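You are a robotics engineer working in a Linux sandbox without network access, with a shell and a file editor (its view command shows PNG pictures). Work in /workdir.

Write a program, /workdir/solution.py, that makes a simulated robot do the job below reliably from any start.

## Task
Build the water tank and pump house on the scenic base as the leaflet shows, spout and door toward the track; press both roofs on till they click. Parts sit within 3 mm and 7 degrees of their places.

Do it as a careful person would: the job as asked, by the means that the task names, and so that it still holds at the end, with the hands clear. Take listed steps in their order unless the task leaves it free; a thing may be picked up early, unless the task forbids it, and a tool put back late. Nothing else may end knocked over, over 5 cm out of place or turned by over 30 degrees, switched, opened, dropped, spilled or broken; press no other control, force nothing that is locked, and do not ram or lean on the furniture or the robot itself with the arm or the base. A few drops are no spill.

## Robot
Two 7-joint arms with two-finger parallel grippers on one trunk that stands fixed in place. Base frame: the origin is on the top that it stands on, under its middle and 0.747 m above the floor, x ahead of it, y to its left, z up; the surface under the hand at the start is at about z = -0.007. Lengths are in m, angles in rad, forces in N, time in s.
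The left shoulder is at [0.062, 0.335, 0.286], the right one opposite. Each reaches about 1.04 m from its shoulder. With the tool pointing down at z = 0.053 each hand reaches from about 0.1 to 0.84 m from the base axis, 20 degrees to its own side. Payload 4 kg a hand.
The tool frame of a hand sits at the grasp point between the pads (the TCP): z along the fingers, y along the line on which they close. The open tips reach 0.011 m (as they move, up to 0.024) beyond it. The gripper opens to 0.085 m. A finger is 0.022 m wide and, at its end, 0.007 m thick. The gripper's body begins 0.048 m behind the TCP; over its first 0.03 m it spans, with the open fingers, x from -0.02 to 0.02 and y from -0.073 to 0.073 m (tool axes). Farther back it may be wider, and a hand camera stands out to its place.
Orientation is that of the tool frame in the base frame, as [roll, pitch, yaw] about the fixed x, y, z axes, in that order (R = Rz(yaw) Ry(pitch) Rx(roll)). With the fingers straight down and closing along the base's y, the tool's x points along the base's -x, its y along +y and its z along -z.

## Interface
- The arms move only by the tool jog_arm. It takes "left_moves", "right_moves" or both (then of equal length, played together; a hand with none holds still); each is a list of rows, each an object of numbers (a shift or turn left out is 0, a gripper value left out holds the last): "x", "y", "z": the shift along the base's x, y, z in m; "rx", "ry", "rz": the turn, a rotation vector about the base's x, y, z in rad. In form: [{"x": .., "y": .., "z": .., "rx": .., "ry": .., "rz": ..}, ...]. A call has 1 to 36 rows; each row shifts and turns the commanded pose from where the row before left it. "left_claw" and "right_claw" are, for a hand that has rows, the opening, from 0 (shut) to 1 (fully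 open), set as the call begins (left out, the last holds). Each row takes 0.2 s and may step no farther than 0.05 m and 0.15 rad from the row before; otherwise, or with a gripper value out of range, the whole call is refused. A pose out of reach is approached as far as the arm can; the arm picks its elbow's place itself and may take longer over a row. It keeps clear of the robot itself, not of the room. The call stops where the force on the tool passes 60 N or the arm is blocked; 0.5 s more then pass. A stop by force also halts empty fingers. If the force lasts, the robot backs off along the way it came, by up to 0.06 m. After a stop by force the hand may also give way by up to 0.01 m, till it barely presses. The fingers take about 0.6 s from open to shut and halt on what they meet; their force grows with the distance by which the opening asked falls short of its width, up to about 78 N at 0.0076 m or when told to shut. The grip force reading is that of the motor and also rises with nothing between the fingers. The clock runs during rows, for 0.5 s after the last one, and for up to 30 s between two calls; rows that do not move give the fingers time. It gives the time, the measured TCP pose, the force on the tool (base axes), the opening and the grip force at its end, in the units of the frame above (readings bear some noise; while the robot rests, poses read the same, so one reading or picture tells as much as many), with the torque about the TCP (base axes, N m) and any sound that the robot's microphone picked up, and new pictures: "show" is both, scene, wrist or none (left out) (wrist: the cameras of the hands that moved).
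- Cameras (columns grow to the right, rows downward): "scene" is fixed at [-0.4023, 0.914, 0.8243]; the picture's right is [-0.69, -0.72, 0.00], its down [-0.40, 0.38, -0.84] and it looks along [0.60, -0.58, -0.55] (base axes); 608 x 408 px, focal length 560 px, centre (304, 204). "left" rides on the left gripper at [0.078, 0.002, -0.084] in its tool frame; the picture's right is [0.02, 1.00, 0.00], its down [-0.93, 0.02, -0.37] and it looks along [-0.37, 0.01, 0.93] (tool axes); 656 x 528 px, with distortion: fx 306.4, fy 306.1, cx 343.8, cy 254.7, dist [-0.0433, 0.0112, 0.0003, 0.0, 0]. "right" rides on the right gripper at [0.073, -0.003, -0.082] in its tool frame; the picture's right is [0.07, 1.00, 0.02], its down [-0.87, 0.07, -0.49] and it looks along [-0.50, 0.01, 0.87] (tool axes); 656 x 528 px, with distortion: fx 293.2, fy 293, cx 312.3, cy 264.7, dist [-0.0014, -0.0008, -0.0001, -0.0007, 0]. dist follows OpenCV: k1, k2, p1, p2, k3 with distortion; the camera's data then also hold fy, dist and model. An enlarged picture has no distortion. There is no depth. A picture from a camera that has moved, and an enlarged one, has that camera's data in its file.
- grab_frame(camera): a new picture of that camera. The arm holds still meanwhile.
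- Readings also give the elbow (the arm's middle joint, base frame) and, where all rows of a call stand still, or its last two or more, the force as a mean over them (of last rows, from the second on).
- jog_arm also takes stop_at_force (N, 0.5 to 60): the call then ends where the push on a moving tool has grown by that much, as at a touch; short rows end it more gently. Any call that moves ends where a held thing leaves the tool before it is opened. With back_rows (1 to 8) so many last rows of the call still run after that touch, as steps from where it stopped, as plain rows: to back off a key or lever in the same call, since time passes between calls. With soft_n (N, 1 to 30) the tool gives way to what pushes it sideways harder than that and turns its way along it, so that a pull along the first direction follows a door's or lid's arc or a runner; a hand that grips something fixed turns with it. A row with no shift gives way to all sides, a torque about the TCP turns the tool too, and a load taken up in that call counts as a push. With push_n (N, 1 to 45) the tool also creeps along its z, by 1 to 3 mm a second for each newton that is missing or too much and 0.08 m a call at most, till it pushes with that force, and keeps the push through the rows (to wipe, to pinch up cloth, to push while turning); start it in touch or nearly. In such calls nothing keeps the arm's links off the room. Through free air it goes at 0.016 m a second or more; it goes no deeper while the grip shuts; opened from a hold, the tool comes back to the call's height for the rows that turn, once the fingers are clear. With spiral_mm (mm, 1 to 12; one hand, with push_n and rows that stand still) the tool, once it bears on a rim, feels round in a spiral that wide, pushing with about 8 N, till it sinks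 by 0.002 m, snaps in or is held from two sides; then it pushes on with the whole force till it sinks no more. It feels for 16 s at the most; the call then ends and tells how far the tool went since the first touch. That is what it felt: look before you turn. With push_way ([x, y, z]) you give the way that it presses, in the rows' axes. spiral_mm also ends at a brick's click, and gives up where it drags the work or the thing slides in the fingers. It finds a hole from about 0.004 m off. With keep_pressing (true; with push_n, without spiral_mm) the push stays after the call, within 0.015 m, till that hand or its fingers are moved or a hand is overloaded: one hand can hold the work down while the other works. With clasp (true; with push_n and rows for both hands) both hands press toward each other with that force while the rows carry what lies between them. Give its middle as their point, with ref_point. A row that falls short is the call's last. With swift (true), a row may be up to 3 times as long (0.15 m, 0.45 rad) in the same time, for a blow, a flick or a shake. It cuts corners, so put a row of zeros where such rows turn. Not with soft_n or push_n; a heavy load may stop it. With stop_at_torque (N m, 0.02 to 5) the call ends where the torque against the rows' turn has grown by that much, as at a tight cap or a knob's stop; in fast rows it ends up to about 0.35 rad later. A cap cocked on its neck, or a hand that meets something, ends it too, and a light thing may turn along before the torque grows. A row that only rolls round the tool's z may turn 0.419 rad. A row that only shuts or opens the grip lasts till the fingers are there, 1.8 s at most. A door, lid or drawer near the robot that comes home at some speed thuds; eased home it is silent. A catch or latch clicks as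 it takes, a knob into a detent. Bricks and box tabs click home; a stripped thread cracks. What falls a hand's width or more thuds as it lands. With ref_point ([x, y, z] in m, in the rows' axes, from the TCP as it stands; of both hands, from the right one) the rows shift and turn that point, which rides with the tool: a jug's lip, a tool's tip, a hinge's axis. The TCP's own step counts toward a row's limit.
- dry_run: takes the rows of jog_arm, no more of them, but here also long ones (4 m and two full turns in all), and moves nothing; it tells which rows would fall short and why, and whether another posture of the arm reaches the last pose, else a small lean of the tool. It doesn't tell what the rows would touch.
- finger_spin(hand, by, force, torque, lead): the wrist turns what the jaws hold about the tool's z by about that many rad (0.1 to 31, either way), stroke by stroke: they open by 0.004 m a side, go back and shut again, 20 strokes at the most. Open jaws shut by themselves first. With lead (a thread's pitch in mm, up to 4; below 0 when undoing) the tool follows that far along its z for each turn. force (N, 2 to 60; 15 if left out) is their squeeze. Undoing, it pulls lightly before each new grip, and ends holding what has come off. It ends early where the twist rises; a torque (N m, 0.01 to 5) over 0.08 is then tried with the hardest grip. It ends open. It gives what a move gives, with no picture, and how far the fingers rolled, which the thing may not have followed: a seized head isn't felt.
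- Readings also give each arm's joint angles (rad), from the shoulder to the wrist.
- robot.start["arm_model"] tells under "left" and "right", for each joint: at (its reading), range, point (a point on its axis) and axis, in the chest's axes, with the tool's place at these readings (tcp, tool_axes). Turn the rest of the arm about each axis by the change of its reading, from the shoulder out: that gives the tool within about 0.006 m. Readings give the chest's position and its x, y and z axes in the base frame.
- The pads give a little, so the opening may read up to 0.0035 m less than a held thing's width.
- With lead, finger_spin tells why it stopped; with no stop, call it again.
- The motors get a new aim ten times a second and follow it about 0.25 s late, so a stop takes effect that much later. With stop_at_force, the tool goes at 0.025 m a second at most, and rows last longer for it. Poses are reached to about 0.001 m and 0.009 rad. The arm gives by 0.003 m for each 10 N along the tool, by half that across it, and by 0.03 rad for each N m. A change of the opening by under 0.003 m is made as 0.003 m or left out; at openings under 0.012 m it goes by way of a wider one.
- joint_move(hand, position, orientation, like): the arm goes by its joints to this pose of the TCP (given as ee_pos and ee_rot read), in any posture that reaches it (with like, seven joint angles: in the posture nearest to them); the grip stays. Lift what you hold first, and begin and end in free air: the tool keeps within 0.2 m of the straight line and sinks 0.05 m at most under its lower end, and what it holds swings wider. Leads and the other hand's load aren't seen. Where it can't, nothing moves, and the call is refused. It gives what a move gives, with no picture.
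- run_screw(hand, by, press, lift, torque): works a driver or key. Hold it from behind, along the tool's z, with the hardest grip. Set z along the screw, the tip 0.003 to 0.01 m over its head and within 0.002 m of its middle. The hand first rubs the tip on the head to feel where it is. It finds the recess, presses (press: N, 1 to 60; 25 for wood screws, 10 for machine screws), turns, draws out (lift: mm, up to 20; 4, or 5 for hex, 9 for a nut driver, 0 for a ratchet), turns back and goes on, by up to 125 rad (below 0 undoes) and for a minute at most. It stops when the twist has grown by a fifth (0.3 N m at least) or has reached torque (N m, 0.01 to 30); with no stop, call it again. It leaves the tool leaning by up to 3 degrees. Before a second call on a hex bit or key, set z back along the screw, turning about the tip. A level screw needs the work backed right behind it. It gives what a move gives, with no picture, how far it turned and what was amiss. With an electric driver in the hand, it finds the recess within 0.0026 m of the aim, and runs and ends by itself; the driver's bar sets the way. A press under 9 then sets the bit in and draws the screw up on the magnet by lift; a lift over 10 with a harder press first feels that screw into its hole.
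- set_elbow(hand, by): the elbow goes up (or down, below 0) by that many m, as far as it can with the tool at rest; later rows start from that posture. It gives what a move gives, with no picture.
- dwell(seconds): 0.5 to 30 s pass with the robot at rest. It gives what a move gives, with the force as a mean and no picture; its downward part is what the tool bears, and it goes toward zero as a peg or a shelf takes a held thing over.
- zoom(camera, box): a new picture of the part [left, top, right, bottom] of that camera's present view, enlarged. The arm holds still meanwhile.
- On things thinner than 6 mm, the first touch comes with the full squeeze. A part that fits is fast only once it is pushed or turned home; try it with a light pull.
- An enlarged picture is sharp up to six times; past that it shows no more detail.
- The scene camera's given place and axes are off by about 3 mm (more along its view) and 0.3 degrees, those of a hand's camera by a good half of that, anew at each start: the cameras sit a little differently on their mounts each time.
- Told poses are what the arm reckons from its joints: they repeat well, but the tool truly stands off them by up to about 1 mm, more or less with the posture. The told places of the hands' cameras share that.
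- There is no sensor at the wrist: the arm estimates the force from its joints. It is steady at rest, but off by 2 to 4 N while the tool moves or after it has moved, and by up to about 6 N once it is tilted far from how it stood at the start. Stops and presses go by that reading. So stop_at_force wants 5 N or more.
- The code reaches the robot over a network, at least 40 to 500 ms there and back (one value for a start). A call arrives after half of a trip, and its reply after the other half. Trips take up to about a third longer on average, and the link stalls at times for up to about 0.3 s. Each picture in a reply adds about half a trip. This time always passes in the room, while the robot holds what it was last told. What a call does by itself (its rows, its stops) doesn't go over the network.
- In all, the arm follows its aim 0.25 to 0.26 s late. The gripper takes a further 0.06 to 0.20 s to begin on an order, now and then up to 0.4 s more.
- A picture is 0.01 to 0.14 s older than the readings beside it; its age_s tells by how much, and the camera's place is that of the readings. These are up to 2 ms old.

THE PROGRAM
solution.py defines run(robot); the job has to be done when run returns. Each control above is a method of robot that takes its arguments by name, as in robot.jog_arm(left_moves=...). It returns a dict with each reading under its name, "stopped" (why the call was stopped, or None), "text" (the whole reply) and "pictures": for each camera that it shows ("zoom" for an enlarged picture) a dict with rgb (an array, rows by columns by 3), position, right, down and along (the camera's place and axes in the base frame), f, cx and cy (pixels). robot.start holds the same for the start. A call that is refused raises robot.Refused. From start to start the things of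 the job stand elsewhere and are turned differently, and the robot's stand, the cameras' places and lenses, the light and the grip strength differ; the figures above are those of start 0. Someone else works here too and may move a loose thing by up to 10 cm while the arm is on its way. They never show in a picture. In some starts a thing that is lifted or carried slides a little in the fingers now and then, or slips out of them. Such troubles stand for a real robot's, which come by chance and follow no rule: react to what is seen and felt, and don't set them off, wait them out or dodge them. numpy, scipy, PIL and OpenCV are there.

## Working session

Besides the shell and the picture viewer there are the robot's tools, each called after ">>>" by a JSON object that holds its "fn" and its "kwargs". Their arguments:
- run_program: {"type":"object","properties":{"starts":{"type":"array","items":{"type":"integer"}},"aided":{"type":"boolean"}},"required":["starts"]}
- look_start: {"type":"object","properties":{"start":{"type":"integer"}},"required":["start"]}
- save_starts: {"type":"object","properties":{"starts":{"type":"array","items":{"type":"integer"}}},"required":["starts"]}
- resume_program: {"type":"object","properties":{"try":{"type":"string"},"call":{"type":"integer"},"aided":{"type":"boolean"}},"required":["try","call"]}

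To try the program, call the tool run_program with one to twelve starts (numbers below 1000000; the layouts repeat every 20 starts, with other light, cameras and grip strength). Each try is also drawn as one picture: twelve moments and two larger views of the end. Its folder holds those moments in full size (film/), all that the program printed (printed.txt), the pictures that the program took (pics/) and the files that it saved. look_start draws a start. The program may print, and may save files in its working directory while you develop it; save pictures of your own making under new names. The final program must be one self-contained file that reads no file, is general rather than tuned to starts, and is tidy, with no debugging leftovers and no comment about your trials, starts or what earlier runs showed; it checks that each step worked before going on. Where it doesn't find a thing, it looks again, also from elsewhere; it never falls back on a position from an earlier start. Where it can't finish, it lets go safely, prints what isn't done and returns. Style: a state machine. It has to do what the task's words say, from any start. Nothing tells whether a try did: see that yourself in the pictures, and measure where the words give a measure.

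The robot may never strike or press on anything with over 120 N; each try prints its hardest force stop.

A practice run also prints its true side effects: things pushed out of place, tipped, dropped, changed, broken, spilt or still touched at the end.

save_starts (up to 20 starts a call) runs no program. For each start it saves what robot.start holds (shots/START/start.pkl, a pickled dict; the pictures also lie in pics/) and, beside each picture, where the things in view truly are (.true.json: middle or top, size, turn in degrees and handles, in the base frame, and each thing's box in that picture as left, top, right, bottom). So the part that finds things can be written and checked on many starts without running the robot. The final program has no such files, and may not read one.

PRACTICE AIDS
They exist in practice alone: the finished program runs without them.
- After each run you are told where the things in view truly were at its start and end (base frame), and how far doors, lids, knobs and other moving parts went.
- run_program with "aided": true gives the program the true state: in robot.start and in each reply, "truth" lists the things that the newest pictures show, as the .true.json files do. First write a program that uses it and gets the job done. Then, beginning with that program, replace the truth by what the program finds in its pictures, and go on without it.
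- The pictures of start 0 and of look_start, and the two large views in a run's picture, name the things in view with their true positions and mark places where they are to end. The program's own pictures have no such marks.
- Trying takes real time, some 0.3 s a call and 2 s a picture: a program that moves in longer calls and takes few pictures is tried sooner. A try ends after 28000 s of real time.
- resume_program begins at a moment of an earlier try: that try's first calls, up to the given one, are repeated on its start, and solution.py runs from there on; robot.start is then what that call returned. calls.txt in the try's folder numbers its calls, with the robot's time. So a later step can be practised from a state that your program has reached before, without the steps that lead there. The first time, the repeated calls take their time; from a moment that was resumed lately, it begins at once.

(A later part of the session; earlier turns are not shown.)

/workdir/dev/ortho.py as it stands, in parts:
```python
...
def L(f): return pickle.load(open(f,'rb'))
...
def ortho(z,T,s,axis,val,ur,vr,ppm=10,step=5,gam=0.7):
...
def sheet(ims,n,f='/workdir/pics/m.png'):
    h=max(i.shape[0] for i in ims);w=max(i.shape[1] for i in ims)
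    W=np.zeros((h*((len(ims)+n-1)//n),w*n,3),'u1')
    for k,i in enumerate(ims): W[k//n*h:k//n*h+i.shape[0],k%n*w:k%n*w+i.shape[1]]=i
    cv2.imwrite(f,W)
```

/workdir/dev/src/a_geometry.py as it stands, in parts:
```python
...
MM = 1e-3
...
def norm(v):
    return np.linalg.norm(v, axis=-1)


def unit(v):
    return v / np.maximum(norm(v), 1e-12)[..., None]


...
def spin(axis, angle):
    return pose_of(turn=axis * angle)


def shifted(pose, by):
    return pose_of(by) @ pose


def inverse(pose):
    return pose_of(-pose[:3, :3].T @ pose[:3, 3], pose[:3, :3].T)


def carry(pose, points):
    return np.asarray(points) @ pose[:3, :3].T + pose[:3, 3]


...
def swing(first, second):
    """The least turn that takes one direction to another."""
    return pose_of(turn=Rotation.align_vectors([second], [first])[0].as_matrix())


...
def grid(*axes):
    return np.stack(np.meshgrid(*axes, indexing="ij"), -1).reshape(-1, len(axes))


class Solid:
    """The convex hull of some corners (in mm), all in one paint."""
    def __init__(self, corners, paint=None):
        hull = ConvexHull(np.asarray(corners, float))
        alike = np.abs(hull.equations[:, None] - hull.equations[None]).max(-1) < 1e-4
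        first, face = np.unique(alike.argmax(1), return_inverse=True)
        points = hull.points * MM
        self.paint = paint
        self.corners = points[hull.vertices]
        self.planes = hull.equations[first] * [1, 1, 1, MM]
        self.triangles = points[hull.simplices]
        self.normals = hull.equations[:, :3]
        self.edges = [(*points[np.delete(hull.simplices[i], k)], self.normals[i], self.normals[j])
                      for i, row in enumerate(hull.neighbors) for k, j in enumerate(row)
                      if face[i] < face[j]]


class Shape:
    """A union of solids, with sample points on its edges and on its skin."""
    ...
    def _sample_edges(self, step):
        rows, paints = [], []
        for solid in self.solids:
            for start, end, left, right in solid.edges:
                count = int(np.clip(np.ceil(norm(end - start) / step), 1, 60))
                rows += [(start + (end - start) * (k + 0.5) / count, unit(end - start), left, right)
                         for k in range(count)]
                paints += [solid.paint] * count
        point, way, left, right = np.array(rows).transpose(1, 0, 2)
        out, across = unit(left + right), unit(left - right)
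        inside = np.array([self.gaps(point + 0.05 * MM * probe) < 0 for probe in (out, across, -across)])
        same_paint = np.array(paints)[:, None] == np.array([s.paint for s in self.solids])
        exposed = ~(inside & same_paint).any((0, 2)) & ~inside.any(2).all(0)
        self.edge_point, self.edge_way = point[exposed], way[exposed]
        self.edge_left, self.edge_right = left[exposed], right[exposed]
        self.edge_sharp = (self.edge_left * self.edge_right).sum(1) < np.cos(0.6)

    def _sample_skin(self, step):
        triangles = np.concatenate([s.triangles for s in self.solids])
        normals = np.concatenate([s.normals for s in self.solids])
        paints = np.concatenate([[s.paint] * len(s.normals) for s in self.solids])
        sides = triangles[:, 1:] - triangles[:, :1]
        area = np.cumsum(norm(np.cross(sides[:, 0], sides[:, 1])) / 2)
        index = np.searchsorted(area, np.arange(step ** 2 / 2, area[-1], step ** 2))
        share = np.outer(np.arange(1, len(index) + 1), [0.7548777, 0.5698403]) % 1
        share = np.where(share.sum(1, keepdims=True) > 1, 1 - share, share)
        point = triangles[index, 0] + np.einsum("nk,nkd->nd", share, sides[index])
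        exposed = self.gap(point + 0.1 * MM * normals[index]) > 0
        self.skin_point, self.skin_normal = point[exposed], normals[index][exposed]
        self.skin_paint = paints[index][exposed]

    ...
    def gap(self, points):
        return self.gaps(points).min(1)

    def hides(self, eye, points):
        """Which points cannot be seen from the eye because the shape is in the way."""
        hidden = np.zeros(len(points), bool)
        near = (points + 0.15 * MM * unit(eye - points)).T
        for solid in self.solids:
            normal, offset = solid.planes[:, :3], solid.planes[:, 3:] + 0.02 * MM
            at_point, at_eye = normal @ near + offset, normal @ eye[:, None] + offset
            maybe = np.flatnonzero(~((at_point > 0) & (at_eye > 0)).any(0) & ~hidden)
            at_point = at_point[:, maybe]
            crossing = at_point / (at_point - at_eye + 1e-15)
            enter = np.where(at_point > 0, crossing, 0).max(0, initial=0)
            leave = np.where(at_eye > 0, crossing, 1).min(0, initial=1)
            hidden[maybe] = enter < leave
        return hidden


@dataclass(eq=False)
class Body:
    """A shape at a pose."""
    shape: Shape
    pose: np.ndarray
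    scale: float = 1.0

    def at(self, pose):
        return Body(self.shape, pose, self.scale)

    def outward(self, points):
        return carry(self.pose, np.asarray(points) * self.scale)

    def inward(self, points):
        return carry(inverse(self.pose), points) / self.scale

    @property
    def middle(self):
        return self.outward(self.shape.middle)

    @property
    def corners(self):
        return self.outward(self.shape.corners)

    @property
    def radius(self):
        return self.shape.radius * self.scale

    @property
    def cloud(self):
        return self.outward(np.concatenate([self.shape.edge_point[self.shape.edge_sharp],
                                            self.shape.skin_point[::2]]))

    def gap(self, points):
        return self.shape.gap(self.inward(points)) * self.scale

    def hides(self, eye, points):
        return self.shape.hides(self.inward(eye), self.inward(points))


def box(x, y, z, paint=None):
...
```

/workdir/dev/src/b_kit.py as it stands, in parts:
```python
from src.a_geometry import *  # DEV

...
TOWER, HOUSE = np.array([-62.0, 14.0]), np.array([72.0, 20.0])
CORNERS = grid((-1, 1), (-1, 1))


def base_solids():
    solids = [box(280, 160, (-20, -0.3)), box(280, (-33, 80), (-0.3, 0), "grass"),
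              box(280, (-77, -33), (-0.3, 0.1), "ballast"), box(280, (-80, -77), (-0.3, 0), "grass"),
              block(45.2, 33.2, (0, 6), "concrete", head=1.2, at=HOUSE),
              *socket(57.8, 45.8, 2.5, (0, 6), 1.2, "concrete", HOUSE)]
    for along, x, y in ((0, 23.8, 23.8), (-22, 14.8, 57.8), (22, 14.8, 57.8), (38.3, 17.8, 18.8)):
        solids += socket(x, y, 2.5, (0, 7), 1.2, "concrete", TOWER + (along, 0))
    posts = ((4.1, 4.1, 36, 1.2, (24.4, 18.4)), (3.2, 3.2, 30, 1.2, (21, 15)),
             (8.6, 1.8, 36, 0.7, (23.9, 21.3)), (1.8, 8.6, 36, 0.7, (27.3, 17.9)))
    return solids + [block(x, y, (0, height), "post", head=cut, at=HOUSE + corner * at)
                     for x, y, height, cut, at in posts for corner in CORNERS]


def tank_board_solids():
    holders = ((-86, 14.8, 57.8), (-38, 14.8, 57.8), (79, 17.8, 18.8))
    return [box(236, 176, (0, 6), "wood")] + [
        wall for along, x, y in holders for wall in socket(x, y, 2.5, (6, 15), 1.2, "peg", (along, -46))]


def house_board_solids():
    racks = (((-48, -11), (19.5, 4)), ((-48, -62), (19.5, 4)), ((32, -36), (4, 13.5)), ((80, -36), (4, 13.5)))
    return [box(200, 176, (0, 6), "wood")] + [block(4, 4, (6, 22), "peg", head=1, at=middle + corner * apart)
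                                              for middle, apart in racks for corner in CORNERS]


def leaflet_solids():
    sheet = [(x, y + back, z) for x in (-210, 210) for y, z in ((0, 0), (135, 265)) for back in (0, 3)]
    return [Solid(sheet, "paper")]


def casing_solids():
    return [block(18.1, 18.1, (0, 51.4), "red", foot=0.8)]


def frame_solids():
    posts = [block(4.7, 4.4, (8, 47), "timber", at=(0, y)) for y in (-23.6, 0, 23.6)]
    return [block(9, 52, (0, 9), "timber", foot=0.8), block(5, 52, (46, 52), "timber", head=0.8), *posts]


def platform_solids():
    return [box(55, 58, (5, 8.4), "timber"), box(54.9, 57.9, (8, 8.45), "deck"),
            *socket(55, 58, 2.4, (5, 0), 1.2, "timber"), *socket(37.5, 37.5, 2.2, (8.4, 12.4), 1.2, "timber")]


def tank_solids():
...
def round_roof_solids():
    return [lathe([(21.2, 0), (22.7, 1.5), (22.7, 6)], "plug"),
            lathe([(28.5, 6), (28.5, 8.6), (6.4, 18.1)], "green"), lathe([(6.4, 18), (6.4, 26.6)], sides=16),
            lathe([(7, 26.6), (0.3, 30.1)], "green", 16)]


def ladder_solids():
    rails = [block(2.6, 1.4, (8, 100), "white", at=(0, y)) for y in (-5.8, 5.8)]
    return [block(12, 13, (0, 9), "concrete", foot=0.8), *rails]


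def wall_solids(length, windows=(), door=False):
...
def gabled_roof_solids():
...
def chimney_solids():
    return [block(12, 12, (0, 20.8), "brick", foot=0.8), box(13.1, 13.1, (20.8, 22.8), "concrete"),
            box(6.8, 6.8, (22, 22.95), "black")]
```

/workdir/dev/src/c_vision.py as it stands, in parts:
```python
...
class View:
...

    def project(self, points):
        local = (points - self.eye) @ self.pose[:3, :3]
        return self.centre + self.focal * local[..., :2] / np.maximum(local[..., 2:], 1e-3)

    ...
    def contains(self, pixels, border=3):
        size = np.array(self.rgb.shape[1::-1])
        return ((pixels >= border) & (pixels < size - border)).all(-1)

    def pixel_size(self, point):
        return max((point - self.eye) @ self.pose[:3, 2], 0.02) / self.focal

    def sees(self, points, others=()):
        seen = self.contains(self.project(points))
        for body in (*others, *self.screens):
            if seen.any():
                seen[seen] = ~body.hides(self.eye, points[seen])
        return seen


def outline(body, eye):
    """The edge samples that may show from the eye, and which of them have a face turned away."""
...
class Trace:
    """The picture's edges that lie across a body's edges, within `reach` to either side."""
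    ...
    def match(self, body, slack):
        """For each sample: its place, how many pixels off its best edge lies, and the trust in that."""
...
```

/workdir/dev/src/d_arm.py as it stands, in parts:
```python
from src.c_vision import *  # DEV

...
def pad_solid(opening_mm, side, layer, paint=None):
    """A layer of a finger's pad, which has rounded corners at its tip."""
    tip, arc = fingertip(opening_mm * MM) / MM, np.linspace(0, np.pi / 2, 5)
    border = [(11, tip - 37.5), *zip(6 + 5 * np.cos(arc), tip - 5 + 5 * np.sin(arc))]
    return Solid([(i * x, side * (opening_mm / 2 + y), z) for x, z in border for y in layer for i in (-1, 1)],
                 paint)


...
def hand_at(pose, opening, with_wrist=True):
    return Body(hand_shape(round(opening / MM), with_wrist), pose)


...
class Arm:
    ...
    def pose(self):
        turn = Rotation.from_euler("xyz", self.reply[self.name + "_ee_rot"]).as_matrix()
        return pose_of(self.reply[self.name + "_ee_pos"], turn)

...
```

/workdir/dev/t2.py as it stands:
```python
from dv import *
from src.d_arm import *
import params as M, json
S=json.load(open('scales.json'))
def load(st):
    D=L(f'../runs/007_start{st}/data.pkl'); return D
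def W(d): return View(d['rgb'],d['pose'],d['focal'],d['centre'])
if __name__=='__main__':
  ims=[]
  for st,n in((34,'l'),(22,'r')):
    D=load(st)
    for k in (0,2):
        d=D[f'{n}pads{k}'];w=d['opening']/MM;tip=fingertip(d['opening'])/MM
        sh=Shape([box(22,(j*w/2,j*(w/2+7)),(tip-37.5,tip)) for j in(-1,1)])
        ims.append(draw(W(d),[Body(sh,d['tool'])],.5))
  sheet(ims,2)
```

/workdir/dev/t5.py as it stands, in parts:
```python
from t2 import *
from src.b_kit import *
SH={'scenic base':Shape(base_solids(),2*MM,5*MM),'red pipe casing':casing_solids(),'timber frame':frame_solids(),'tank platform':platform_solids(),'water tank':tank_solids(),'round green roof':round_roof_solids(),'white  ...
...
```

View /workdir/pics/m.png

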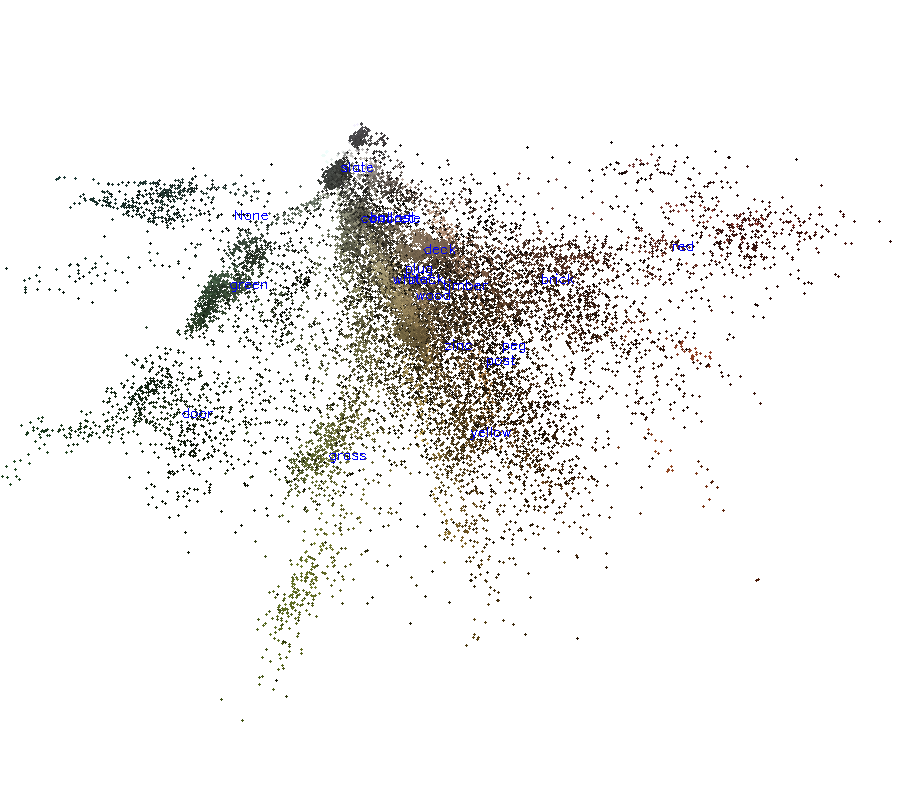

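```bash
cd /workdir/dev && python - <<'E'
s=open('src/b_kit.py').read()
s=s.replace('''CORNERS = grid((-1, 1), (-1, 1))
''','''CORNERS = grid((-1, 1), (-1, 1))

# How each paint looks: the mean and spread of log(red / green), log(blue / green) and log(brightness).
PAINTS = {
    "black": ((0.05, -0.20, 3.2), (0.15, 0.18, 0.5)),
    "brick": ((0.48, -0.25, 4.0), (0.14, 0.14, 0.6)),
    "ballast": ((0.04, -0.14, 4.4), (0.08, 0.13, 0.6)),
    "concrete": ((0.02, -0.14, 4.8), (0.07, 0.13, 0.7)),
    "deck": ((0.15, -0.25, 4.6), (0.08, 0.14, 0.5)),
    "door": ((-0.50, -0.58, 3.5), (0.22, 0.22, 0.7)),
    "grass": ((-0.07, -0.80, 4.4), (0.12, 0.28, 0.6)),
    "green": ((-0.29, -0.28, 4.0), (0.09, 0.13, 0.5)),
    "paper": ((0.00, -0.10, 5.0), (0.08, 0.12, 0.5)),
    "peg": ((0.35, -0.45, 3.8), (0.13, 0.18, 0.7)),
    "plug": ((0.06, -0.18, 4.6), (0.08, 0.13, 0.7)),
    "post": ((0.35, -0.42, 3.2), (0.18, 0.22, 0.6)),
    "red": ((0.80, -0.30, 3.6), (0.24, 0.22, 0.8)),
    "slate": ((-0.02, -0.02, 4.1), (0.06, 0.09, 0.5)),
    "timber": ((0.20, -0.30, 3.4), (0.11, 0.16, 0.7)),
    "white": ((0.05, -0.22, 4.9), (0.10, 0.16, 0.6)),
    "wood": ((0.19, -0.36, 4.7), (0.10, 0.16, 0.6)),
    "yellow": ((0.25, -0.80, 4.3), (0.13, 0.24, 0.8)),
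    "zinc": ((0.10, -0.30, 4.2), (0.18, 0.30, 0.8)),
}
''')
s+='''

@dataclass
class Pinch:
    """A place where the pads can take a part: between two faces `width` apart along `axis`."""
    axis: np.ndarray
    width: float
    point: tuple
    cost: float = 0.0


@dataclass(eq=False)
class Kind:
    """A sort of thing.  It looks the same after a turn about its z by a full circle over `turns`."""
    name: str
    solids: list
    turns: int = 1
    pinches: list = ()
    step: float = 1.2 * MM

    @functools.cached_property
    def shape(self):
        return Shape(self.solids, self.step, 1.25 * self.step)

    @property
    def symmetries(self):
        return [spin(Z, 2 * np.pi * k / self.turns) for k in range(self.turns)]


def pinches_along(axis, width, heights, cost=0.0):
    return [Pinch(axis, width, (0, 0, z), cost + 0.3 * k) for k, z in enumerate(heights)]


def wall_kind(name, length, **trim):
    pinches = (pinches_along(Y, 4.2, (31, 18, 9)) + pinches_along(X, length, (30, 18, 6), 2)
               + pinches_along(Z, 35.6, (17.8,), 2))
    return Kind(name, wall_solids(length, **trim), 2, pinches)


BASE = Kind("scenic base", base_solids(), step=2 * MM)
BOARDS = (Kind("tank parts board", tank_board_solids(), step=2 * MM),
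          Kind("house parts board", house_board_solids(), step=2 * MM))
LEAFLET = Kind("leaflet", leaflet_solids(), step=8 * MM)
CASING = Kind("pipe casing", casing_solids(), 4, pinches_along(X, 18, (43, 26, 9)))
FRAME = Kind("timber frame", frame_solids(), 2,
             pinches_along(Y, 52, (45, 26, 5)) + pinches_along(X, 5, (51,), 0.6)
             + [Pinch(X, 5, (0, 21, 48), 1), Pinch(X, 9, (0, 0, 4), 1), Pinch(Z, 52, (0, 0, 26), 1)])
PLATFORM = Kind("tank platform", platform_solids(), 2,
                pinches_along(X, 55, (8.5, 4)) + pinches_along(Y, 58, (8.5, 4)))
TANK = Kind("water tank", tank_solids(), 1,
            [pinch for angle in np.radians((0, 20, -20, 40, -40, 60, -60))
             for pinch in pinches_along(carry(spin(Z, angle), X), 52, (36, 24, 14), 0.2 * abs(angle))])
ROUND_ROOF = Kind("round roof", round_roof_solids(), 16,
                  pinches_along(X, 13.8, (26.5,)) + pinches_along(X, 57, (7.3,), 2))
LADDER = Kind("ladder", ladder_solids(), 2,
              pinches_along(Y, 13, (92, 50, 20)) + pinches_along(X, 2.6, (92, 50), 0.5))
DOOR_WALL = wall_kind("door wall", 44, door=True)
BACK_WALL = wall_kind("two-window wall", 44, windows=(-11, 11))
END_WALL = wall_kind("end wall", 32, windows=(0,))
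GABLED_ROOF = Kind("gabled roof", gabled_roof_solids(), 2,
                   [Pinch(Y, 16.9, (0, 0, 24.5)), Pinch(X, 16.9, (0, 0, 25.5), 0.5),
                    Pinch(X, 58, (0, 0, 13), 2), Pinch(Y, 49, (0, 0, 6.5), 3)])
CHIMNEY = Kind("chimney", chimney_solids(), 4, pinches_along(X, 13, (18, 11, 5)), 0.8 * MM)
'''
open('src/b_kit.py','w').write(s)

s=open('src/c_vision.py').read()
s=s.replace('from src.a_geometry','from src.b_kit')
a=s.index('@dataclass\nclass Fit')
s=s[:a]+'''@dataclass
class Leeway:
    """How far a body may shift along and turn about some axes, and grow, from where it is expected."""
    shift: tuple
    turn: tuple = 0.0
    growth: float = 0.0
    axes: np.ndarray = field(default_factory=lambda: np.eye(3))

    @property
    def sizes(self):
        return np.maximum(np.r_[np.ones(3) * self.shift * MM, np.ones(3) * self.turn, self.growth], 1e-6)

    def apply(self, shape, placings, offsets):
        """Moves placings (poses that include the scale) about the shape's middle."""
        turns = Rotation.from_rotvec(offsets[:, 3:6] @ self.axes.T).as_matrix()
        moved = placings.copy()
        moved[:, :3, :3] = turns @ placings[:, :3, :3] * (1 + offsets[:, 6, None, None])
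        moved[:, :3, 3] += (placings - moved)[:, :3, :3] @ shape.middle + offsets[:, :3] @ self.axes.T
        return moved

    def moved(self, body, offset):
        return Body.placed(body.shape, self.apply(body.shape, body.placing[None], offset[None])[0])


def fit(expected, offset, leeway, views, others, reach):
    """Moves a body onto its edges, beginning at an offset.  Also gives the share of them that was found."""
    stiffness, body = 1 / leeway.sizes ** 2, leeway.moved(expected, offset)
    for level in np.geomspace(reach, 0.5 * MM, 2 + int(2 * np.log(reach / (0.5 * MM)))):
        traces = [trace for view in views if len((trace := Trace(body, view, others, level)).points)]
        for slack in (0.7, 0.5, 0.35, 0.25, 0.25):
            normal, right = np.diag(stiffness), -stiffness * offset
            for trace in traces:
                world, miss, trust = trace.match(body, slack)
                pull, lever = trace.pull(world), world - body.middle
                slope = np.c_[pull @ leeway.axes, np.cross(lever, pull) @ leeway.axes, (lever * pull).sum(1)]
                weighed = slope.T * trace.weights(trust)
                normal, right = normal + weighed @ slope, right + weighed @ miss
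            offset = offset + np.linalg.solve(normal, right)
            body = leeway.moved(expected, offset)
    samples = sum(trace.share.sum() for trace in traces)
    return body, sum(trace.share @ trace.match(body, 0.4)[2] for trace in traces) / max(samples, 10)
'''
s=s.replace('''    def project(self, points):''','''    @functools.cached_property
    def tones(self):
        """The picture in the terms of PAINTS."""
        logs = np.log(cv2.GaussianBlur(self.rgb.astype(np.float32), (0, 0), 0.6) + 6)
        return cv2.transform(logs, np.array([[1, -1, 0], [0, -1, 1], [1 / 3, 1 / 3, 1 / 3]]))

    @functools.cached_property
    def commonness(self):
        """For each pixel, the share of the picture that has about its colour."""
        cells = (cv2.GaussianBlur(self.tones, (0, 0), 1) - [-1, -1.6, 1.5]) / [0.03, 0.04, 0.15]
        cells = tuple(np.clip(cells, 0, 63).astype(int).transpose(2, 0, 1))
        counts = np.bincount(np.ravel_multi_index(cells, (64,) * 3).ravel(), minlength=64 ** 3)
        shares = ndimage.uniform_filter(counts.reshape((64,) * 3) / counts.sum(), 3) * 27
        return shares[cells].astype(np.float32)

    @functools.cached_property
    def uncovered(self):
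        mask = np.ones(self.rgb.shape[:2], np.float32)
        for body in self.screens:
            for solid in body.shape.solids:
                pixels = self.project(body.outward(solid.corners))
                cv2.fillConvexPoly(mask, cv2.convexHull(np.clip(pixels, -30000, 30000).astype(np.int32)), 0)
        return mask

    def project(self, points):''')
s=s.replace('''        seen = self.contains(self.project(points))
        for body in (*others, *self.screens):
            if seen.any():
                seen[seen] = ~body.hides(self.eye, points[seen])
''','''        pixels = self.project(points)
        seen = self.contains(pixels)
        seen[seen] = self.uncovered[tuple(pixels[seen].round().astype(int).T[::-1])] > 0
        for body in others:
            seen[seen] = ~body.hides(self.eye, points[seen])
''')
open('src/c_vision.py','w').write(s)

s=open('src/a_geometry.py').read()
s=s.replace('''    def at(self, pose):''','''    @classmethod
    def placed(cls, shape, placing):
        scale = norm(placing[:3, 0])
        return cls(shape, placing / [scale, scale, scale, 1], scale)

    @property
    def placing(self):
        return self.pose * [self.scale, self.scale, self.scale, 1]

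    def at(self, pose):''')
s=s.replace('''        near = (points + 0.15 * MM * unit(eye - points)).T
        for solid in self.solids:
            normal, offset = solid.planes[:, :3], solid.planes[:, 3:] + 0.02 * MM
            at_point, at_eye = normal @ near + offset, normal @ eye[:, None] + offset
            maybe = np.flatnonzero(~((at_point > 0) & (at_eye > 0)).any(0) & ~hidden)
            at_point = at_point[:, maybe]
            crossing = at_point / (at_point - at_eye + 1e-15)
            enter = np.where(at_point > 0, crossing, 0).max(0, initial=0)
            leave = np.where(at_eye > 0, crossing, 1).min(0, initial=1)
            hidden[maybe] = enter < leave
''','''        sights = unit(points - eye)
        for solid in self.solids:
            toward = solid.middle - eye
            maybe = np.flatnonzero((toward @ toward - (sights @ toward) ** 2 < solid.radius ** 2) & ~hidden)
            if not len(maybe):
                continue
            normal, offset = solid.planes[:, :3], solid.planes[:, 3:] + 0.02 * MM
            at_point = normal @ (points[maybe] - 0.15 * MM * sights[maybe]).T + offset
            at_eye = normal @ eye[:, None] + offset
            crossing = at_point / (at_point - at_eye + 1e-15)
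            enter, leave = np.where(at_point > 0, crossing, 0).max(0), np.where(at_eye > 0, crossing, 1).min(0)
            hidden[maybe] = (enter < leave) & ~((at_point > 0) & (at_eye > 0)).any(0)
''')
s=s.replace('''        self.planes = hull.equations[first]''','''        self.middle = self.corners.mean(0)
        self.radius = norm(self.corners - self.middle).max()
        self.planes = hull.equations[first]''')
open('src/a_geometry.py','w').write(s)
s=open('src/d_arm.py').read().replace('from src.c_vision','from src.d_search');open('src/e_arm.py','w').write(s)
import os;os.remove('src/d_arm.py')
E
sed -i 's/src.d_arm/src.e_arm/' t2.py
cat > src/d_search.py <<'E'
from src.c_vision import *  # DEV


# ---------------------------------------------------------------------------------------------
# Finding a body: many trial poses are judged by outline and paint, and the best are improved
# ---------------------------------------------------------------------------------------------

RANDOM = np.random.default_rng(0)
SIDES = unit(np.array([cell for cell in grid(*[range(-4, 5)] * 3) if 3.6 < norm(cell) < 4.6]))
PROBES = 96


def draw(weights, count):
    """Indices in a random order, each about as often as its weight says."""
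    marks = (np.arange(count) + 0.5) / count * np.sum(weights)
    return RANDOM.permutation(np.searchsorted(np.cumsum(weights), marks))


@functools.cache
def paints_of(shape):
    return sorted({solid.paint for solid in shape.solids} - {None})


@functools.cache
def probes(shape, side):
    """Points that show from one of SIDES: on edges, and on paint (weight > 0) or just beside it (< 0)."""
    eye = shape.middle + SIDES[side] * max(0.2, 3 * shape.radius)
    index, rim = outline(Body(shape, np.eye(4)), eye)
    length = shape.edge_length[index] * norm(np.cross(shape.edge_way[index], SIDES[side]))
    edges = index[draw(length * np.where(rim, 1, 0.4), 5 * PROBES)]
    edges = edges[~shape.hides(eye, shape.edge_point[edges])]
    facing = np.maximum((shape.skin_normal * unit(eye - shape.skin_point)).sum(1) - 0.1, 1e-9)
    skin = draw(facing * shape.skin_paint.astype(bool), 10 * PROBES)
    skin = skin[np.argsort(hidden := shape.hides(eye, shape.skin_point[skin]))[:max(1, (~hidden).sum())]]
    paint = np.searchsorted(paints_of(shape), shape.skin_paint[skin].astype(str))
    on = draw(np.bincount(paint)[paint] ** -0.5, PROBES * 2 // 3)
    across = unit(np.cross(shape.edge_way[edges], SIDES[side])) * max(1.2 * MM, shape.radius / 22)
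    beside = RANDOM.permutation(np.r_[shape.edge_point[edges] + across, shape.edge_point[edges] - across])
    beside = np.resize(beside[~shape.hides(eye, 2 * beside - eye)], (PROBES // 3, 3))
    nearest = (unit(beside - eye) @ unit(shape.skin_point[skin] - eye).T).argmax(1)
    order = np.argsort(np.r_[np.arange(len(on)), 2 * np.arange(len(beside)) + 1.5])
    edges = np.resize(edges, PROBES)
    points = np.stack([shape.edge_point[edges], shape.edge_point[edges] + MM * shape.edge_way[edges],
                       np.r_[shape.skin_point[skin[on]], beside][order]])
    return (points.astype(np.float32), np.r_[paint[on], paint[nearest]][order],
            np.r_[np.full(len(on), 1.5), np.full(len(beside), -1.5)][order])


class Evidence:
    """A picture's edge directions and its likeness to a shape's paints, in cells of the size `grain`."""

    def __init__(self, shape, view, place, grain):
        self.shape, self.view = shape, view
        pixel = view.pixel_size(place)
        full = np.array(view.rgb.shape[1::-1])
        self.size = np.maximum(np.round(full * min(1, pixel / grain)), 8).astype(int)
        zoom = self.size / full
        lens = np.r_[np.c_[np.diag(view.focal * zoom), (view.centre + 0.5) * zoom + 1], [Z]]
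        self.camera = lens @ inverse(view.pose)[:3]
        tones, commonness, uncovered = (cv2.resize(image, self.size, interpolation=cv2.INTER_AREA)
                                        for image in (view.tones, view.commonness, view.uncovered))
        smooth = cv2.GaussianBlur(tones * np.float32([2, 2, 1]), (0, 0), 0.7)
        right, down = (cv2.Sobel(smooth, -1, *order, scale=1 / 8) for order in ((1, 0), (0, 1)))
        power = (right ** 2 + down ** 2).sum(2) + 0.04 ** 2
        layers = [uncovered, (right ** 2 - down ** 2).sum(2) / power, 2 * (right * down).sum(2) / power]
        rare = 1 / (1 + (commonness * np.float32(full.prod() * pixel ** 2 / (3 * shape.radius ** 2))) ** 2)
        for paint in paints_of(shape):
            mean, spread = np.float32(PAINTS[paint])
            layers.append(rare / (1 + ((((tones - mean) / spread) ** 2).sum(2) / 4) ** 2))
        self.layers = np.pad(np.array(layers), ((0, 0), (1, 1), (1, 1))).reshape(len(layers), -1)

    def judge(self, placings, count):
        """For each placing, the summed agreement of its probes with the picture, and how many it shows."""
        total, shown = np.zeros((2, len(placings)))
        middles = placings[:, :3] @ np.r_[self.shape.middle, 1]
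        border = self.shape.radius / self.view.pixel_size(middles.mean(0))
        near = np.flatnonzero(self.view.contains(self.view.project(middles), -0.7 * border))
        if not len(near):
            return total, shown
        toward = np.einsum("ni,nij->nj", self.view.eye - middles[near], placings[near, :3, :3])
        sides, which = np.unique((toward @ SIDES.T).argmax(1), return_inverse=True)
        points, paints, weights = map(np.array, zip(*[probes(self.shape, side) for side in sides]))
        cameras = (self.camera @ placings[near]).astype(np.float32)
        points = points[:, :, :count].reshape(len(sides), -1, 3).transpose(0, 2, 1)[which]
        x, y, depth = (cameras[..., :3] @ points + cameras[..., 3:]).reshape(-1, 3, 3, count).transpose(1, 2, 0, 3)
        x, y = x / depth, y / depth
        edge, skin = (np.clip(y[::2], 0, self.size[1] + 1).astype(np.int32) * (self.size[0] + 2)
                      + np.clip(x[::2], 0, self.size[0] + 1).astype(np.int32))
        dx, dy = x[1] - x[0], y[1] - y[0]
        uncovered, even, odd = self.layers[:3]
        along = (even[edge] * (dy * dy - dx * dx) - odd[edge] * 2 * dx * dy) / (dx * dx + dy * dy + 1e-9)
        alike = self.layers[3 + paints[which, :count], skin] * weights[which, :count]
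        total[near] = (np.maximum(along, 0) * uncovered[edge] + alike * uncovered[skin]).sum(1)
        shown[near] = (uncovered[edge] + uncovered[skin]).sum(1)
        return total, shown


def judge(evidence, placings, count=PROBES):
    total, shown = np.sum([each.judge(placings, count) for each in evidence], 0)
    return total / np.maximum(shown + 0.1 * count, 0.8 * count)


@dataclass
class Sighting:
    body: Body
    quality: float


def search(kind, guesses, leeway, views, others=(), coarse=None, wanted=1):
    """The best sightings, well apart, that can be reached from guessed placings within a leeway."""
    shape, sizes = kind.shape, leeway.sizes
    levers = np.r_[1, 1, 1, [0.6 * shape.radius] * 4]
    place = (guesses[:, :3] @ np.r_[shape.middle, 1]).mean(0)
    fine = max(shape.radius / 100, 0.3 * MM)
    coarse = coarse or np.clip((sizes * levers).max() / 2, fine, shape.radius / 20)
    offsets = np.zeros((len(guesses), 7))
    if len(guesses) < 100:
        guesses = np.repeat(guesses, 1500 // len(guesses), 0)
        offsets = RANDOM.normal(size=(len(guesses), 7)) * RANDOM.uniform(0, 1.3, (len(guesses), 1)) * sizes

    def merit(starts, steps, count):
        placings = leeway.apply(shape, starts, steps)
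        return judge(evidence, placings, count) - 0.004 * ((steps / sizes) ** 2).sum(1)

    for grain, climbers, count in zip(np.geomspace(coarse, fine, 4), (160, 50, 20, 10), (32, 48, 96, 96)):
        evidence = [Evidence(shape, view, place, grain) for view in views]
        if len(guesses) > 4000:
            kept = np.argsort(-merit(guesses, offsets, 12))[:4000]
            guesses, offsets = guesses[kept], offsets[kept]
        merits = merit(guesses, offsets, count)
        kept = distinct(kind, leeway.apply(shape, guesses, offsets), merits, 2 * grain, others)[:climbers * wanted]
        guesses, offsets, merits = guesses[kept], offsets[kept], merits[kept]
        tries = 800 // climbers
        for stride in (2, 1.4, 1, 0.7) * bool(len(kept)):
            steps = RANDOM.normal(size=(len(kept), tries, 7)) * RANDOM.integers(2, size=(len(kept), tries, 7))
            steps = offsets[:, None] + steps * np.minimum(stride * grain / levers, sizes / 2)
            tried = merit(np.repeat(guesses, tries, 0), steps.reshape(-1, 7), count).reshape(-1, tries)
            better = np.flatnonzero(tried.max(1) > merits)
            offsets[better], merits[better] = steps[better, tried[better].argmax(1)], tried[better].max(1)
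    sightings = []
    for k in distinct(kind, leeway.apply(shape, guesses, offsets), merits, 2 * coarse, others)[:3 * wanted]:
        body, support = fit(Body.placed(shape, guesses[k]), offsets[k], leeway, views, others, 4 * fine)
        upright = 0.02 * body.pose[2, 2]
        sightings.append(Sighting(body, (support + judge(evidence, body.placing[None])[0]) / 2 + upright))
    return sorted(sightings, key=lambda sighting: -sighting.quality)


def distinct(kind, placings, merits, apart, others):
    """Indices of the placings by falling merit, without near twins and without those inside other bodies."""
    order = np.argsort(-merits)[:1500]
    shape, placings = kind.shape, placings[order]
    middles = placings[:, :3] @ np.r_[shape.middle, 1]
    heading = kind.turns * np.arctan2(placings[:, 1, 0], placings[:, 0, 0])
    turn = np.c_[placings[:, :3, 2], np.c_[np.cos(heading), np.sin(heading)] * (kind.turns < 8) / kind.turns]
    first = np.sort(np.unique(np.round(np.c_[middles, turn * shape.radius / 2] / apart), True, axis=0)[1])
    core = np.c_[shape.skin_point[::len(shape.skin_point) // 12][:12], np.ones(12)]
    for other in others:
        near = first[norm(middles[first] - other.middle) < other.radius]
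        if len(near) and other.radius < 0.1:
            points = (placings[near, :3] @ core.T).transpose(0, 2, 1).reshape(-1, 3)
            first = np.setdiff1d(first, near[(other.gap(points) < 1.5 * MM).reshape(-1, 12).mean(1) > 0.45])
    return order[first]


def resting_guesses(kind, scale, places, upright_only=False):
    """Placings at random turns whose lowest corner is at the height of each place."""
    shape, count = kind.shape, len(places)
    hull = Solid(shape.corners / MM)
    sides = hull.triangles[:, 1:] - hull.triangles[:, :1]
    rests = np.array([np.eye(3)] + [swing(normal, -Z)[:3, :3] for normal in hull.normals])
    areas = norm(np.cross(sides[:, 0], sides[:, 1])) * (not upright_only)
    chosen = draw(np.r_[areas.sum() + 1e-9, areas], count)
    headings = Rotation.from_rotvec(np.outer(RANDOM.uniform(0, 2 * np.pi, count), Z)).as_matrix()
    heights = -(rests[:, 2] @ (shape.corners - shape.middle).T).min(1) * scale
    placings = np.tile(np.eye(4), (count, 1, 1))
    placings[:, :3, :3] = headings @ rests[chosen] * scale
    placings[:, :3, 3] = places + np.outer(heights[chosen], Z) - placings[:, :3, :3] @ shape.middle
    return placings


def likely_places(kind, places, views, count):
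    """Draws places, the more often the more of the kind's paint shows around them in all views."""
    shape = kind.shape
    middles = places + Z * min(shape.middle[2], 15 * MM)
    logs, seen = np.zeros((2, len(places)))
    for view in views:
        evidence = Evidence(shape, view, middles.mean(0), shape.radius / 30)
        alike = (evidence.layers[3:].max(0) * norm(evidence.layers[1:3].T)).reshape(evidence.size[::-1] + 2)
        x, y, depth = evidence.camera @ np.c_[middles, np.ones(len(places))].T
        shown = view.sees(middles)
        around = cv2.GaussianBlur(alike, (0, 0), 12)[(y / depth)[shown].astype(int), (x / depth)[shown].astype(int)]
        logs[shown] += np.log(around + 1e-3)
        seen += shown
    return places[draw(np.exp(2 * logs / np.maximum(seen, 1)) * (seen > 0) + 1e-9, count)]
E
python - <<'E'
s=open('src/a_geometry.py').read()
s=s.replace('''        rows, paints = [], []''','''        rows, paints, lengths = [], [], []''').replace('''                paints += [solid.paint] * count
''','''                paints += [solid.paint] * count
                lengths += [norm(end - start) / count] * count
''').replace('''        self.edge_sharp =''','''        self.edge_length = np.array(lengths)[exposed]
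        self.edge_sharp =''')
s=s.replace('''        paints = np.concatenate([[s.paint] * len(s.normals) for s in self.solids])''','''        paints = np.array([s.paint for s in self.solids for _ in s.normals], object)''')
open('src/a_geometry.py','w').write(s)
E
cat > common.py <<'E'
from t2 import *
KINDS={'scenic base':BASE,'water tank parts board':BOARDS[0],'pump house parts board':BOARDS[1],'water stop leaflet':LEAFLET,'water tank':TANK,'round green roof':ROUND_ROOF,'grey gabled roof':GABLED_ROOF,'red pipe casing':CASING,'tank platform':PLATFORM,'timber frame':FRAME,'white model ladder':LADDER,
'door wall':DOOR_WALL,'two-window wall':BACK_WALL,'end wall':END_WALL,'brick chimney':CHIMNEY}
def sc(st): return S[st%20] if isinstance(S,list) else S[str(st%20)]
def tb(t,s):
    if 'leaf' in t['name']: s=1
    sh=KINDS[t['name']].shape;T=TT([0,0,0],t['yaw']);T[:3,3]=t['centre']-T[:3,:3]@sh.middle*s;return Body(sh,T,s)
def padcal(d):
    w=d['opening']/MM;v=W(d);k=Kind('pads',[pad_solid(w,j,l,p) for j in(-1,1) for l,p in(((.07,1.65),'black'),((1.65,6.68),'slate'))])
    r=search(k,d['tool'][None],Leeway(2.5),[v])[0]
    e=-(inverse(d['tool'])@r.body.pose)[:3,3];print('pads',e*1e3,round(r.quality,2));return e
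EXTRA={34:[('pump house parts board',[0.259,-0.268,0.001],-110)],22:[('water tank parts board',[0.274,0.339,0.007],-79)],30:[('water tank parts board',[0.294,0.31,0.004],-90)],45:[('pump house parts board',[0.259,-0.269,0.002],-102)]}
def survey(st):
    D=load(st);e={n:padcal(D[n+'pads0']) for n in 'lr'};VS={}
    for k,d in D.items():
        if k=='truth' or 'pads' in k: continue
        v=W(d);v.pose=shifted(v.pose,d['tool'][:3,:3]@e[k[0]]);v.screens=[hand_at(d['tool'],.085,False)];VS[k]=v
    return VS,D['truth']+[dict(name=n,centre=c,yaw=y,tilt=0) for n,c,y in EXTRA[st]],sc(st)
def cmp(kind,b,T,s):
    c=[(norm(tb(t,s).middle-b.middle),i) for i,t in enumerate(T) if KINDS[t['name']] is kind]
    t=T[min(c)[1]];y=np.degrees(np.arctan2(b.pose[1,0],b.pose[0,0]))-t['yaw'];p=360/kind.turns
    return '%s yaw %5.1f tilt %3.0f/%d'%(((b.middle-t['centre'])*1e3).round(1),(y+p/2)%p-p/2,np.degrees(np.arccos(min(1,b.pose[2,2]))),t['tilt'])
E
cat > t8.py <<'E'
from common import *
for st in map(int,sys.argv[1:]):
    VS,T,s=survey(st);z0=[t for t in T if t['name']=='scenic base'][0]['foot_top_z'][0];found=[]
    for name,kind in KINDS.items():
      for t in [t for t in T if t['name']==name]:
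        t0=time.time();n='l' if t['centre'][1]>0 else 'r';sg=1 if n=='l' else -1
        vs=[v for k,v in VS.items() if k.startswith(n+'side')]
        pl=RANDOM.uniform([.12,.3*sg-.22,z0],[.54,.3*sg+.22,z0],(60000,3))
        if kind is BASE:
            vs=[v for k,v in VS.items() if k.startswith('lbase')]
            r=search(kind,resting_guesses(kind,1,RANDOM.uniform([.2,-.15,-.006],[.48,.15,-.006],(20000,3)),True),Leeway((30,30,10),(0,0,.3),.08),vs)
        elif kind is LEAFLET:
            vs=[v for k,v in VS.items() if 'wide' in k]
            r=search(kind,resting_guesses(kind,1,RANDOM.uniform([.45,-.2,z0],[.75,.2,z0],(20000,3)),True),Leeway((30,30,1),(0,0,.3)),vs)
        elif kind in BOARDS: r=search(kind,resting_guesses(kind,s,pl[:20000],True),Leeway((30,30,1),(0,0,.3)),vs)
        else:
            for b in found[1:3]: pl[b.gap(pl+.002*Z)<0,2]+=.006*s
            r=search(kind,resting_guesses(kind,s,likely_places(kind,pl,vs,40000)),Leeway((10,10,3),(.1,.1,.5)),vs,found)
        found.append(r[0].body)
        print(f'{kind.name:18}',np.round([a.quality for a in r],2),cmp(kind,r[0].body,T,s),'%.1fs'%(time.time()-t0),round(r[0].body.scale/s,4) if kind is BASE else '')
E
export OMP_NUM_THREADS=1; (python t8.py 34 22 > /tmp/a.txt 2>&1 & python t8.py 30 45 > /tmp/b.txt 2>&1; wait); cat /tmp/a.txt /tmp/b.txt
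```

```text
/workdir/dev/src/d_search.py:86: RuntimeWarning: divide by zero encountered in divide
  x, y = x / depth, y / depth
/workdir/dev/src/d_search.py:91: RuntimeWarning: invalid value encountered in subtract
  along = (even[edge] * (dy * dy - dx * dx) - odd[edge] * 2 * dx * dy) / (dx * dx + dy * dy + 1e-9)
/workdir/dev/src/d_search.py:91: RuntimeWarning: invalid value encountered in multiply
  along = (even[edge] * (dy * dy - dx * dx) - odd[edge] * 2 * dx * dy) / (dx * dx + dy * dy + 1e-9)
pads [ 2.097 -0.731  1.982] 0.73
pads [-0.656 -1.685 -0.315] 0.78
scenic base        [0.75] [ 0.9 -0.7 -1.6] yaw   0.0 tilt   0/0 1.3s 0.9994
tank parts board   [0.71 0.71 0.52] [ 1.4  0.5 -0.6] yaw  -0.0 tilt   0/0 1.7s 
house parts board  [0.71 0.71 0.49] [ 0.6 -0.5 -2. ] yaw   0.0 tilt   0/0 1.8s 
leaflet            [0.77 0.64 0.39] [-25.5   6.9  -0.9] yaw  -0.3 tilt   0/0 0.7s 
water tank         [0.87 0.86 0.84] [0.7 0.3 0.2] yaw   0.0 tilt   0/0 2.8s 
round roof         [0.88] [1.5 0.2 0. ] yaw  -6.5 tilt   0/0 2.1s 
gabled roof        [0.82 0.81] [ 1.7 -0.7 -0.2] yaw  -0.2 tilt   2/1 2.5s 
pipe casing        [0.87 0.87 0.87] [ 0.4 -0.4 -0.6] yaw   0.7 tilt  90/90 1.8s 
tank platform      [0.75 0.74 0.74] [ 0.6 -0.3  0.7] yaw   0.1 tilt   7/7 2.1s 
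timber frame       [0.76 0.75 0.74] [1.  0.2 0.4] yaw  -0.1 tilt   0/0 1.9s 
timber frame       [0.74 0.72] [0.8 0.3 0.4] yaw  -0.1 tilt   1/0 1.4s 
ladder             [0.21 0.2  0.19] [  -7.3 -165.9  -49.3] yaw  16.8 tilt  93/0 1.5s 
door wall          [0.72 0.71] [ 2.3 -0.6  0.3] yaw  -0.6 tilt   0/0 2.0s 
two-window wall    [0.74] [ 1.4 -0.7 -1.3] yaw  -0.2 tilt   0/0 2.1s 
end wall           [0.76 0.76] [ 1.4 -1.1 -1.9] yaw   0.4 tilt   0/0 2.1s 
end wall           [0.75 0.75 0.75] [ 1.  -0.8 -2. ] yaw  -0.4 tilt   1/0 1.8s 
chimney            [0.73 0.73 0.71] [ 0.7 -0.2 -2.1] yaw  -0.2 tilt   2/0 2.4s 
pads [-0.291  0.064  2.523] 0.75
pads [ 1.687 -0.881 -2.034] 0.78
scenic base        [0.79 0.79] [-0.1  1.1 -0.6] yaw  -0.1 tilt   0/0 1.4s 1.0007
tank parts board   [0.63 0.63 0.46] [ 0.1  1.3 -1.9] yaw  -0.1 tilt   0/0 1.5s 
house parts board  [0.68 0.53 0.41] [ 0.2  0.6 -3.2] yaw   0.3 tilt   0/0 1.6s 
leaflet            [0.54 0.53 0.29] [-65.7 -19.5   1.5] yaw   2.3 tilt   0/0 0.6s 
water tank         [0.88 0.88 0.86] [ 0.5  0.  -1. ] yaw   0.2 tilt   0/0 2.1s 
round roof         [0.81] [ 0.9  0.8 -2.3] yaw  -5.8 tilt   1/0 1.3s 
gabled roof        [0.78 0.78] [ 0.5  0.2 -1.3] yaw   0.5 tilt   0/0 1.7s 
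pipe casing        [0.86] [ 0.1  0.7 -2.4] yaw  -0.1 tilt   0/0 1.4s 
tank platform      [0.76 0.76 0.75] [ 0.6  1.  -2.2] yaw   0.7 tilt   1/0 1.6s 
timber frame       [0.63 0.63 0.58] [ 0.3  0.7 -1.6] yaw  -0.0 tilt   0/0 1.3s 
timber frame       [0.65 0.65 0.6 ] [-0.   1.5 -1.7] yaw   0.3 tilt   0/0 1.4s 
ladder             [0.37 0.28 0.17] [  26. -149.  -49.] yaw  85.4 tilt  99/0 1.1s 
door wall          [0.83 0.83 0.82] [ 0.7  0.6 -2.6] yaw   0.0 tilt   0/0 1.8s 
two-window wall    [0.75 0.75 0.75] [-0.6  0.6 -3.7] yaw  -0.3 tilt   0/0 1.8s 
end wall           [0.78 0.74 0.72] [-0.1 -0.1 -3.1] yaw   0.8 tilt   1/0 2.0s 
end wall           [0.72 0.72 0.68] [ 0.6 -0.  -2.9] yaw   0.0 tilt   0/0 2.0s 
chimney            [0.78] [ 0.8 -0.2 -2.4] yaw  -0.1 tilt   1/0 2.1s 
/workdir/dev/src/d_search.py:86: RuntimeWarning: divide by zero encountered in divide
  x, y = x / depth, y / depth
/workdir/dev/src/d_search.py:91: RuntimeWarning: invalid value encountered in subtract
  along = (even[edge] * (dy * dy - dx * dx) - odd[edge] * 2 * dx * dy) / (dx * dx + dy * dy + 1e-9)
/workdir/dev/src/d_search.py:91: RuntimeWarning: invalid value encountered in multiply
  along = (even[edge] * (dy * dy - dx * dx) - odd[edge] * 2 * dx * dy) / (dx * dx + dy * dy + 1e-9)
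pads [ 2.622 -1.311  1.186] 0.75
pads [ 0.138 -0.525 -0.515] 0.77
scenic base        [0.79 0.79 0.66] [ 0.4 -0.2 -0.3] yaw   0.0 tilt   0/0 2.4s 0.9975
tank parts board   [0.7  0.45 0.44] [-0.2  0.  -0.5] yaw  -0.3 tilt   0/0 1.8s 
house parts board  [0.77 0.77 0.52] [ 0.4  0.  -1.3] yaw   0.4 tilt   0/0 1.9s 
leaflet            [0.79 0.75 0.7 ] [-27.3  -1.5   2.8] yaw   0.2 tilt   0/0 0.8s 
water tank         [0.81 0.8  0.8 ] [-0.2 12.4  0. ] yaw 100.5 tilt   0/0 3.3s 
round roof         [0.79] [ 0.1 -0.  -1.5] yaw  -4.7 tilt   0/0 2.0s 
gabled roof        [0.81] [ 0.1 -0.5 -0.6] yaw   0.0 tilt   1/0 2.5s 
pipe casing        [0.87] [-1.3 -0.2 -0.1] yaw   0.0 tilt   0/0 1.5s 
tank platform      [0.74 0.73 0.68] [0.2 0.  0.2] yaw  -0.1 tilt   7/7 2.5s 
timber frame       [0.75 0.74 0.74] [-1.1 -0.3  0.9] yaw   0.2 tilt   1/0 1.9s 
timber frame       [0.74 0.74 0.73] [-0.7 -1.2  0.9] yaw   0.2 tilt   0/0 1.6s 
ladder             [0.26 0.25 0.23] [ 286.4 -153.7   -5.7] yaw  52.3 tilt   0/0 1.5s 
door wall          [0.73] [ 0.  -0.3 -1.8] yaw  -0.5 tilt   0/0 2.0s 
two-window wall    [0.73 0.73 0.67] [ 0.  -0.1 -0.9] yaw   0.5 tilt   0/0 2.2s 
end wall           [0.77 0.77 0.77] [-0.1 -0.3 -0.9] yaw   0.2 tilt   0/0 2.2s 
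end wall           [0.7  0.7  0.69] [-0.4 -0.2 -1.6] yaw   0.4 tilt   0/0 1.9s 
chimney            [0.82 0.82 0.82] [ 0.  -0.6 -0.5] yaw  -0.3 tilt   1/0 2.6s 
pads [ 1.758 -0.868  1.512] 0.69
pads [-0.485 -0.416 -0.453] 0.8
scenic base        [0.75 0.74] [-0.7  0.9 -0.5] yaw  -0.1 tilt   0/0 1.4s 1.0057
tank parts board   [0.69 0.69 0.44] [ 0.5  0.6 -2.1] yaw  -0.1 tilt   0/0 1.6s 
house parts board  [0.68 0.47 0.36] [-0.4 -1.  -2.4] yaw   0.2 tilt   0/0 1.6s 
leaflet            [0.77 0.76 0.42] [-27.2   3.4   0.1] yaw  -0.2 tilt   0/0 0.6s 
water tank         [0.79 0.79 0.79] [ 3.5  7.5 -1.4] yaw -50.2 tilt   1/0 2.3s 
round roof         [0.77 0.77] [-0.2  1.3 -1.4] yaw   5.4 tilt   1/0 1.7s 
gabled roof        [0.81 0.81 0.81] [ 0.3 -1.3 -2.1] yaw  -0.1 tilt   1/0 2.2s 
pipe casing        [0.83 0.83 0.76] [ 0.   1.6 -0.7] yaw  -0.1 tilt   0/0 1.8s 
tank platform      [0.66 0.66 0.64] [ 0.7  0.1 -0.8] yaw  -0.1 tilt   0/0 1.9s 
timber frame       [0.65 0.65 0.63] [ 0.3  1.7 -2.5] yaw  -0.4 tilt   0/0 1.9s 
timber frame       [0.67 0.67 0.62] [ 0.7  1.5 -2.1] yaw   0.3 tilt   0/0 1.9s 
ladder             [0.24 0.17 0.15] [  -7.5 -164.   -53.1] yaw  -2.1 tilt  93/0 1.2s 
door wall          [0.76 0.76] [-0.2 -1.2  0.9] yaw   0.1 tilt   1/0 1.6s 
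two-window wall    [0.75 0.75 0.74] [ 0.7 -1.3  0.9] yaw   0.3 tilt   1/0 1.8s 
end wall           [0.74 0.73] [-0.1 -0.9  0.2] yaw   0.1 tilt   0/0 1.8s 
end wall           [0.73 0.73 0.73] [-0.  -1.3 -2.8] yaw   0.2 tilt   1/0 1.9s 
chimney            [0.66 0.65 0.62] [-0.3 -0.6  0.4] yaw   1.2 tilt   5/0 2.1s 
```

```bash
cd /workdir/dev && cat > t9.py <<'E'
from common import *
from ortho import ortho
ims=[]
for st in (34,45):
    VS,T,s=survey(st);b=tb([t for t in T if 'ladder' in t['name']][0],s)
    vs=[v for k,v in VS.items() if k.startswith('lside')]
    r=search(LADDER,b.placing[None],Leeway(2,.01),vs)[0];b=r.body;print(r.quality,[judge([Evidence(b.shape,v,b.middle,g*MM) for v in vs],b.placing[None]) for g in(2.5,1.5,1,.5)])
    for k in '01':
        v=max([v for n,v in VS.items() if n.startswith('lside'+k)],key=lambda v:v.contains(v.project(b.corners)).sum())
        c=v.project(b.middle);row=[cv2.getRectSubPix(v.rgb[...,::-1].copy(),(200,200),tuple(c))]
        for g in(2.5,1):
            e=Evidence(b.shape,v,b.middle,g*MM);Lr=e.layers.reshape(-1,*(e.size[::-1]+2))[:,1:-1,1:-1]
            for m in(np.dstack([.5+Lr[1]/2,.5+Lr[2]/2,.5+0*Lr[1]]),np.dstack([Lr[4]]*3)):
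                row.append(cv2.getRectSubPix(cv2.resize((m*255).astype('u1'),(656,527),interpolation=cv2.INTER_NEAREST),(200,200),tuple(c)))
        ims+=row
sheet(ims,5)
v=V('../runs/004_start0/l5_1.pkl');z=L('../runs/004_start0/l5_1.pkl')
b=search(LADDER,tb([t for t in z['truth'] if 'ladder' in t['name']][0],.9278).placing[None],Leeway(2,.005),[v])[0];print(b.quality)
o=ortho(z,b.body.pose,.9278,'x',0,(-12,12),(-5,105),ppm=7,step=10);m=cv2.imread('../pics/m.png');cv2.imwrite('../pics/m.png',np.hstack([m[:770],o]))
E
python t9.py
```

```text
pads [ 2.097 -0.731  1.982] 0.73
pads [-0.656 -1.685 -0.315] 0.78
0.7003640664147199 [array([0.461]), array([0.525]), array([0.547]), array([0.56])]
pads [ 1.758 -0.868  1.511] 0.73
pads [-0.485 -0.416 -0.453] 0.77
0.6342105237448658 [array([0.45]), array([0.516]), array([0.529]), array([0.516])]
0.6218004605852059
```

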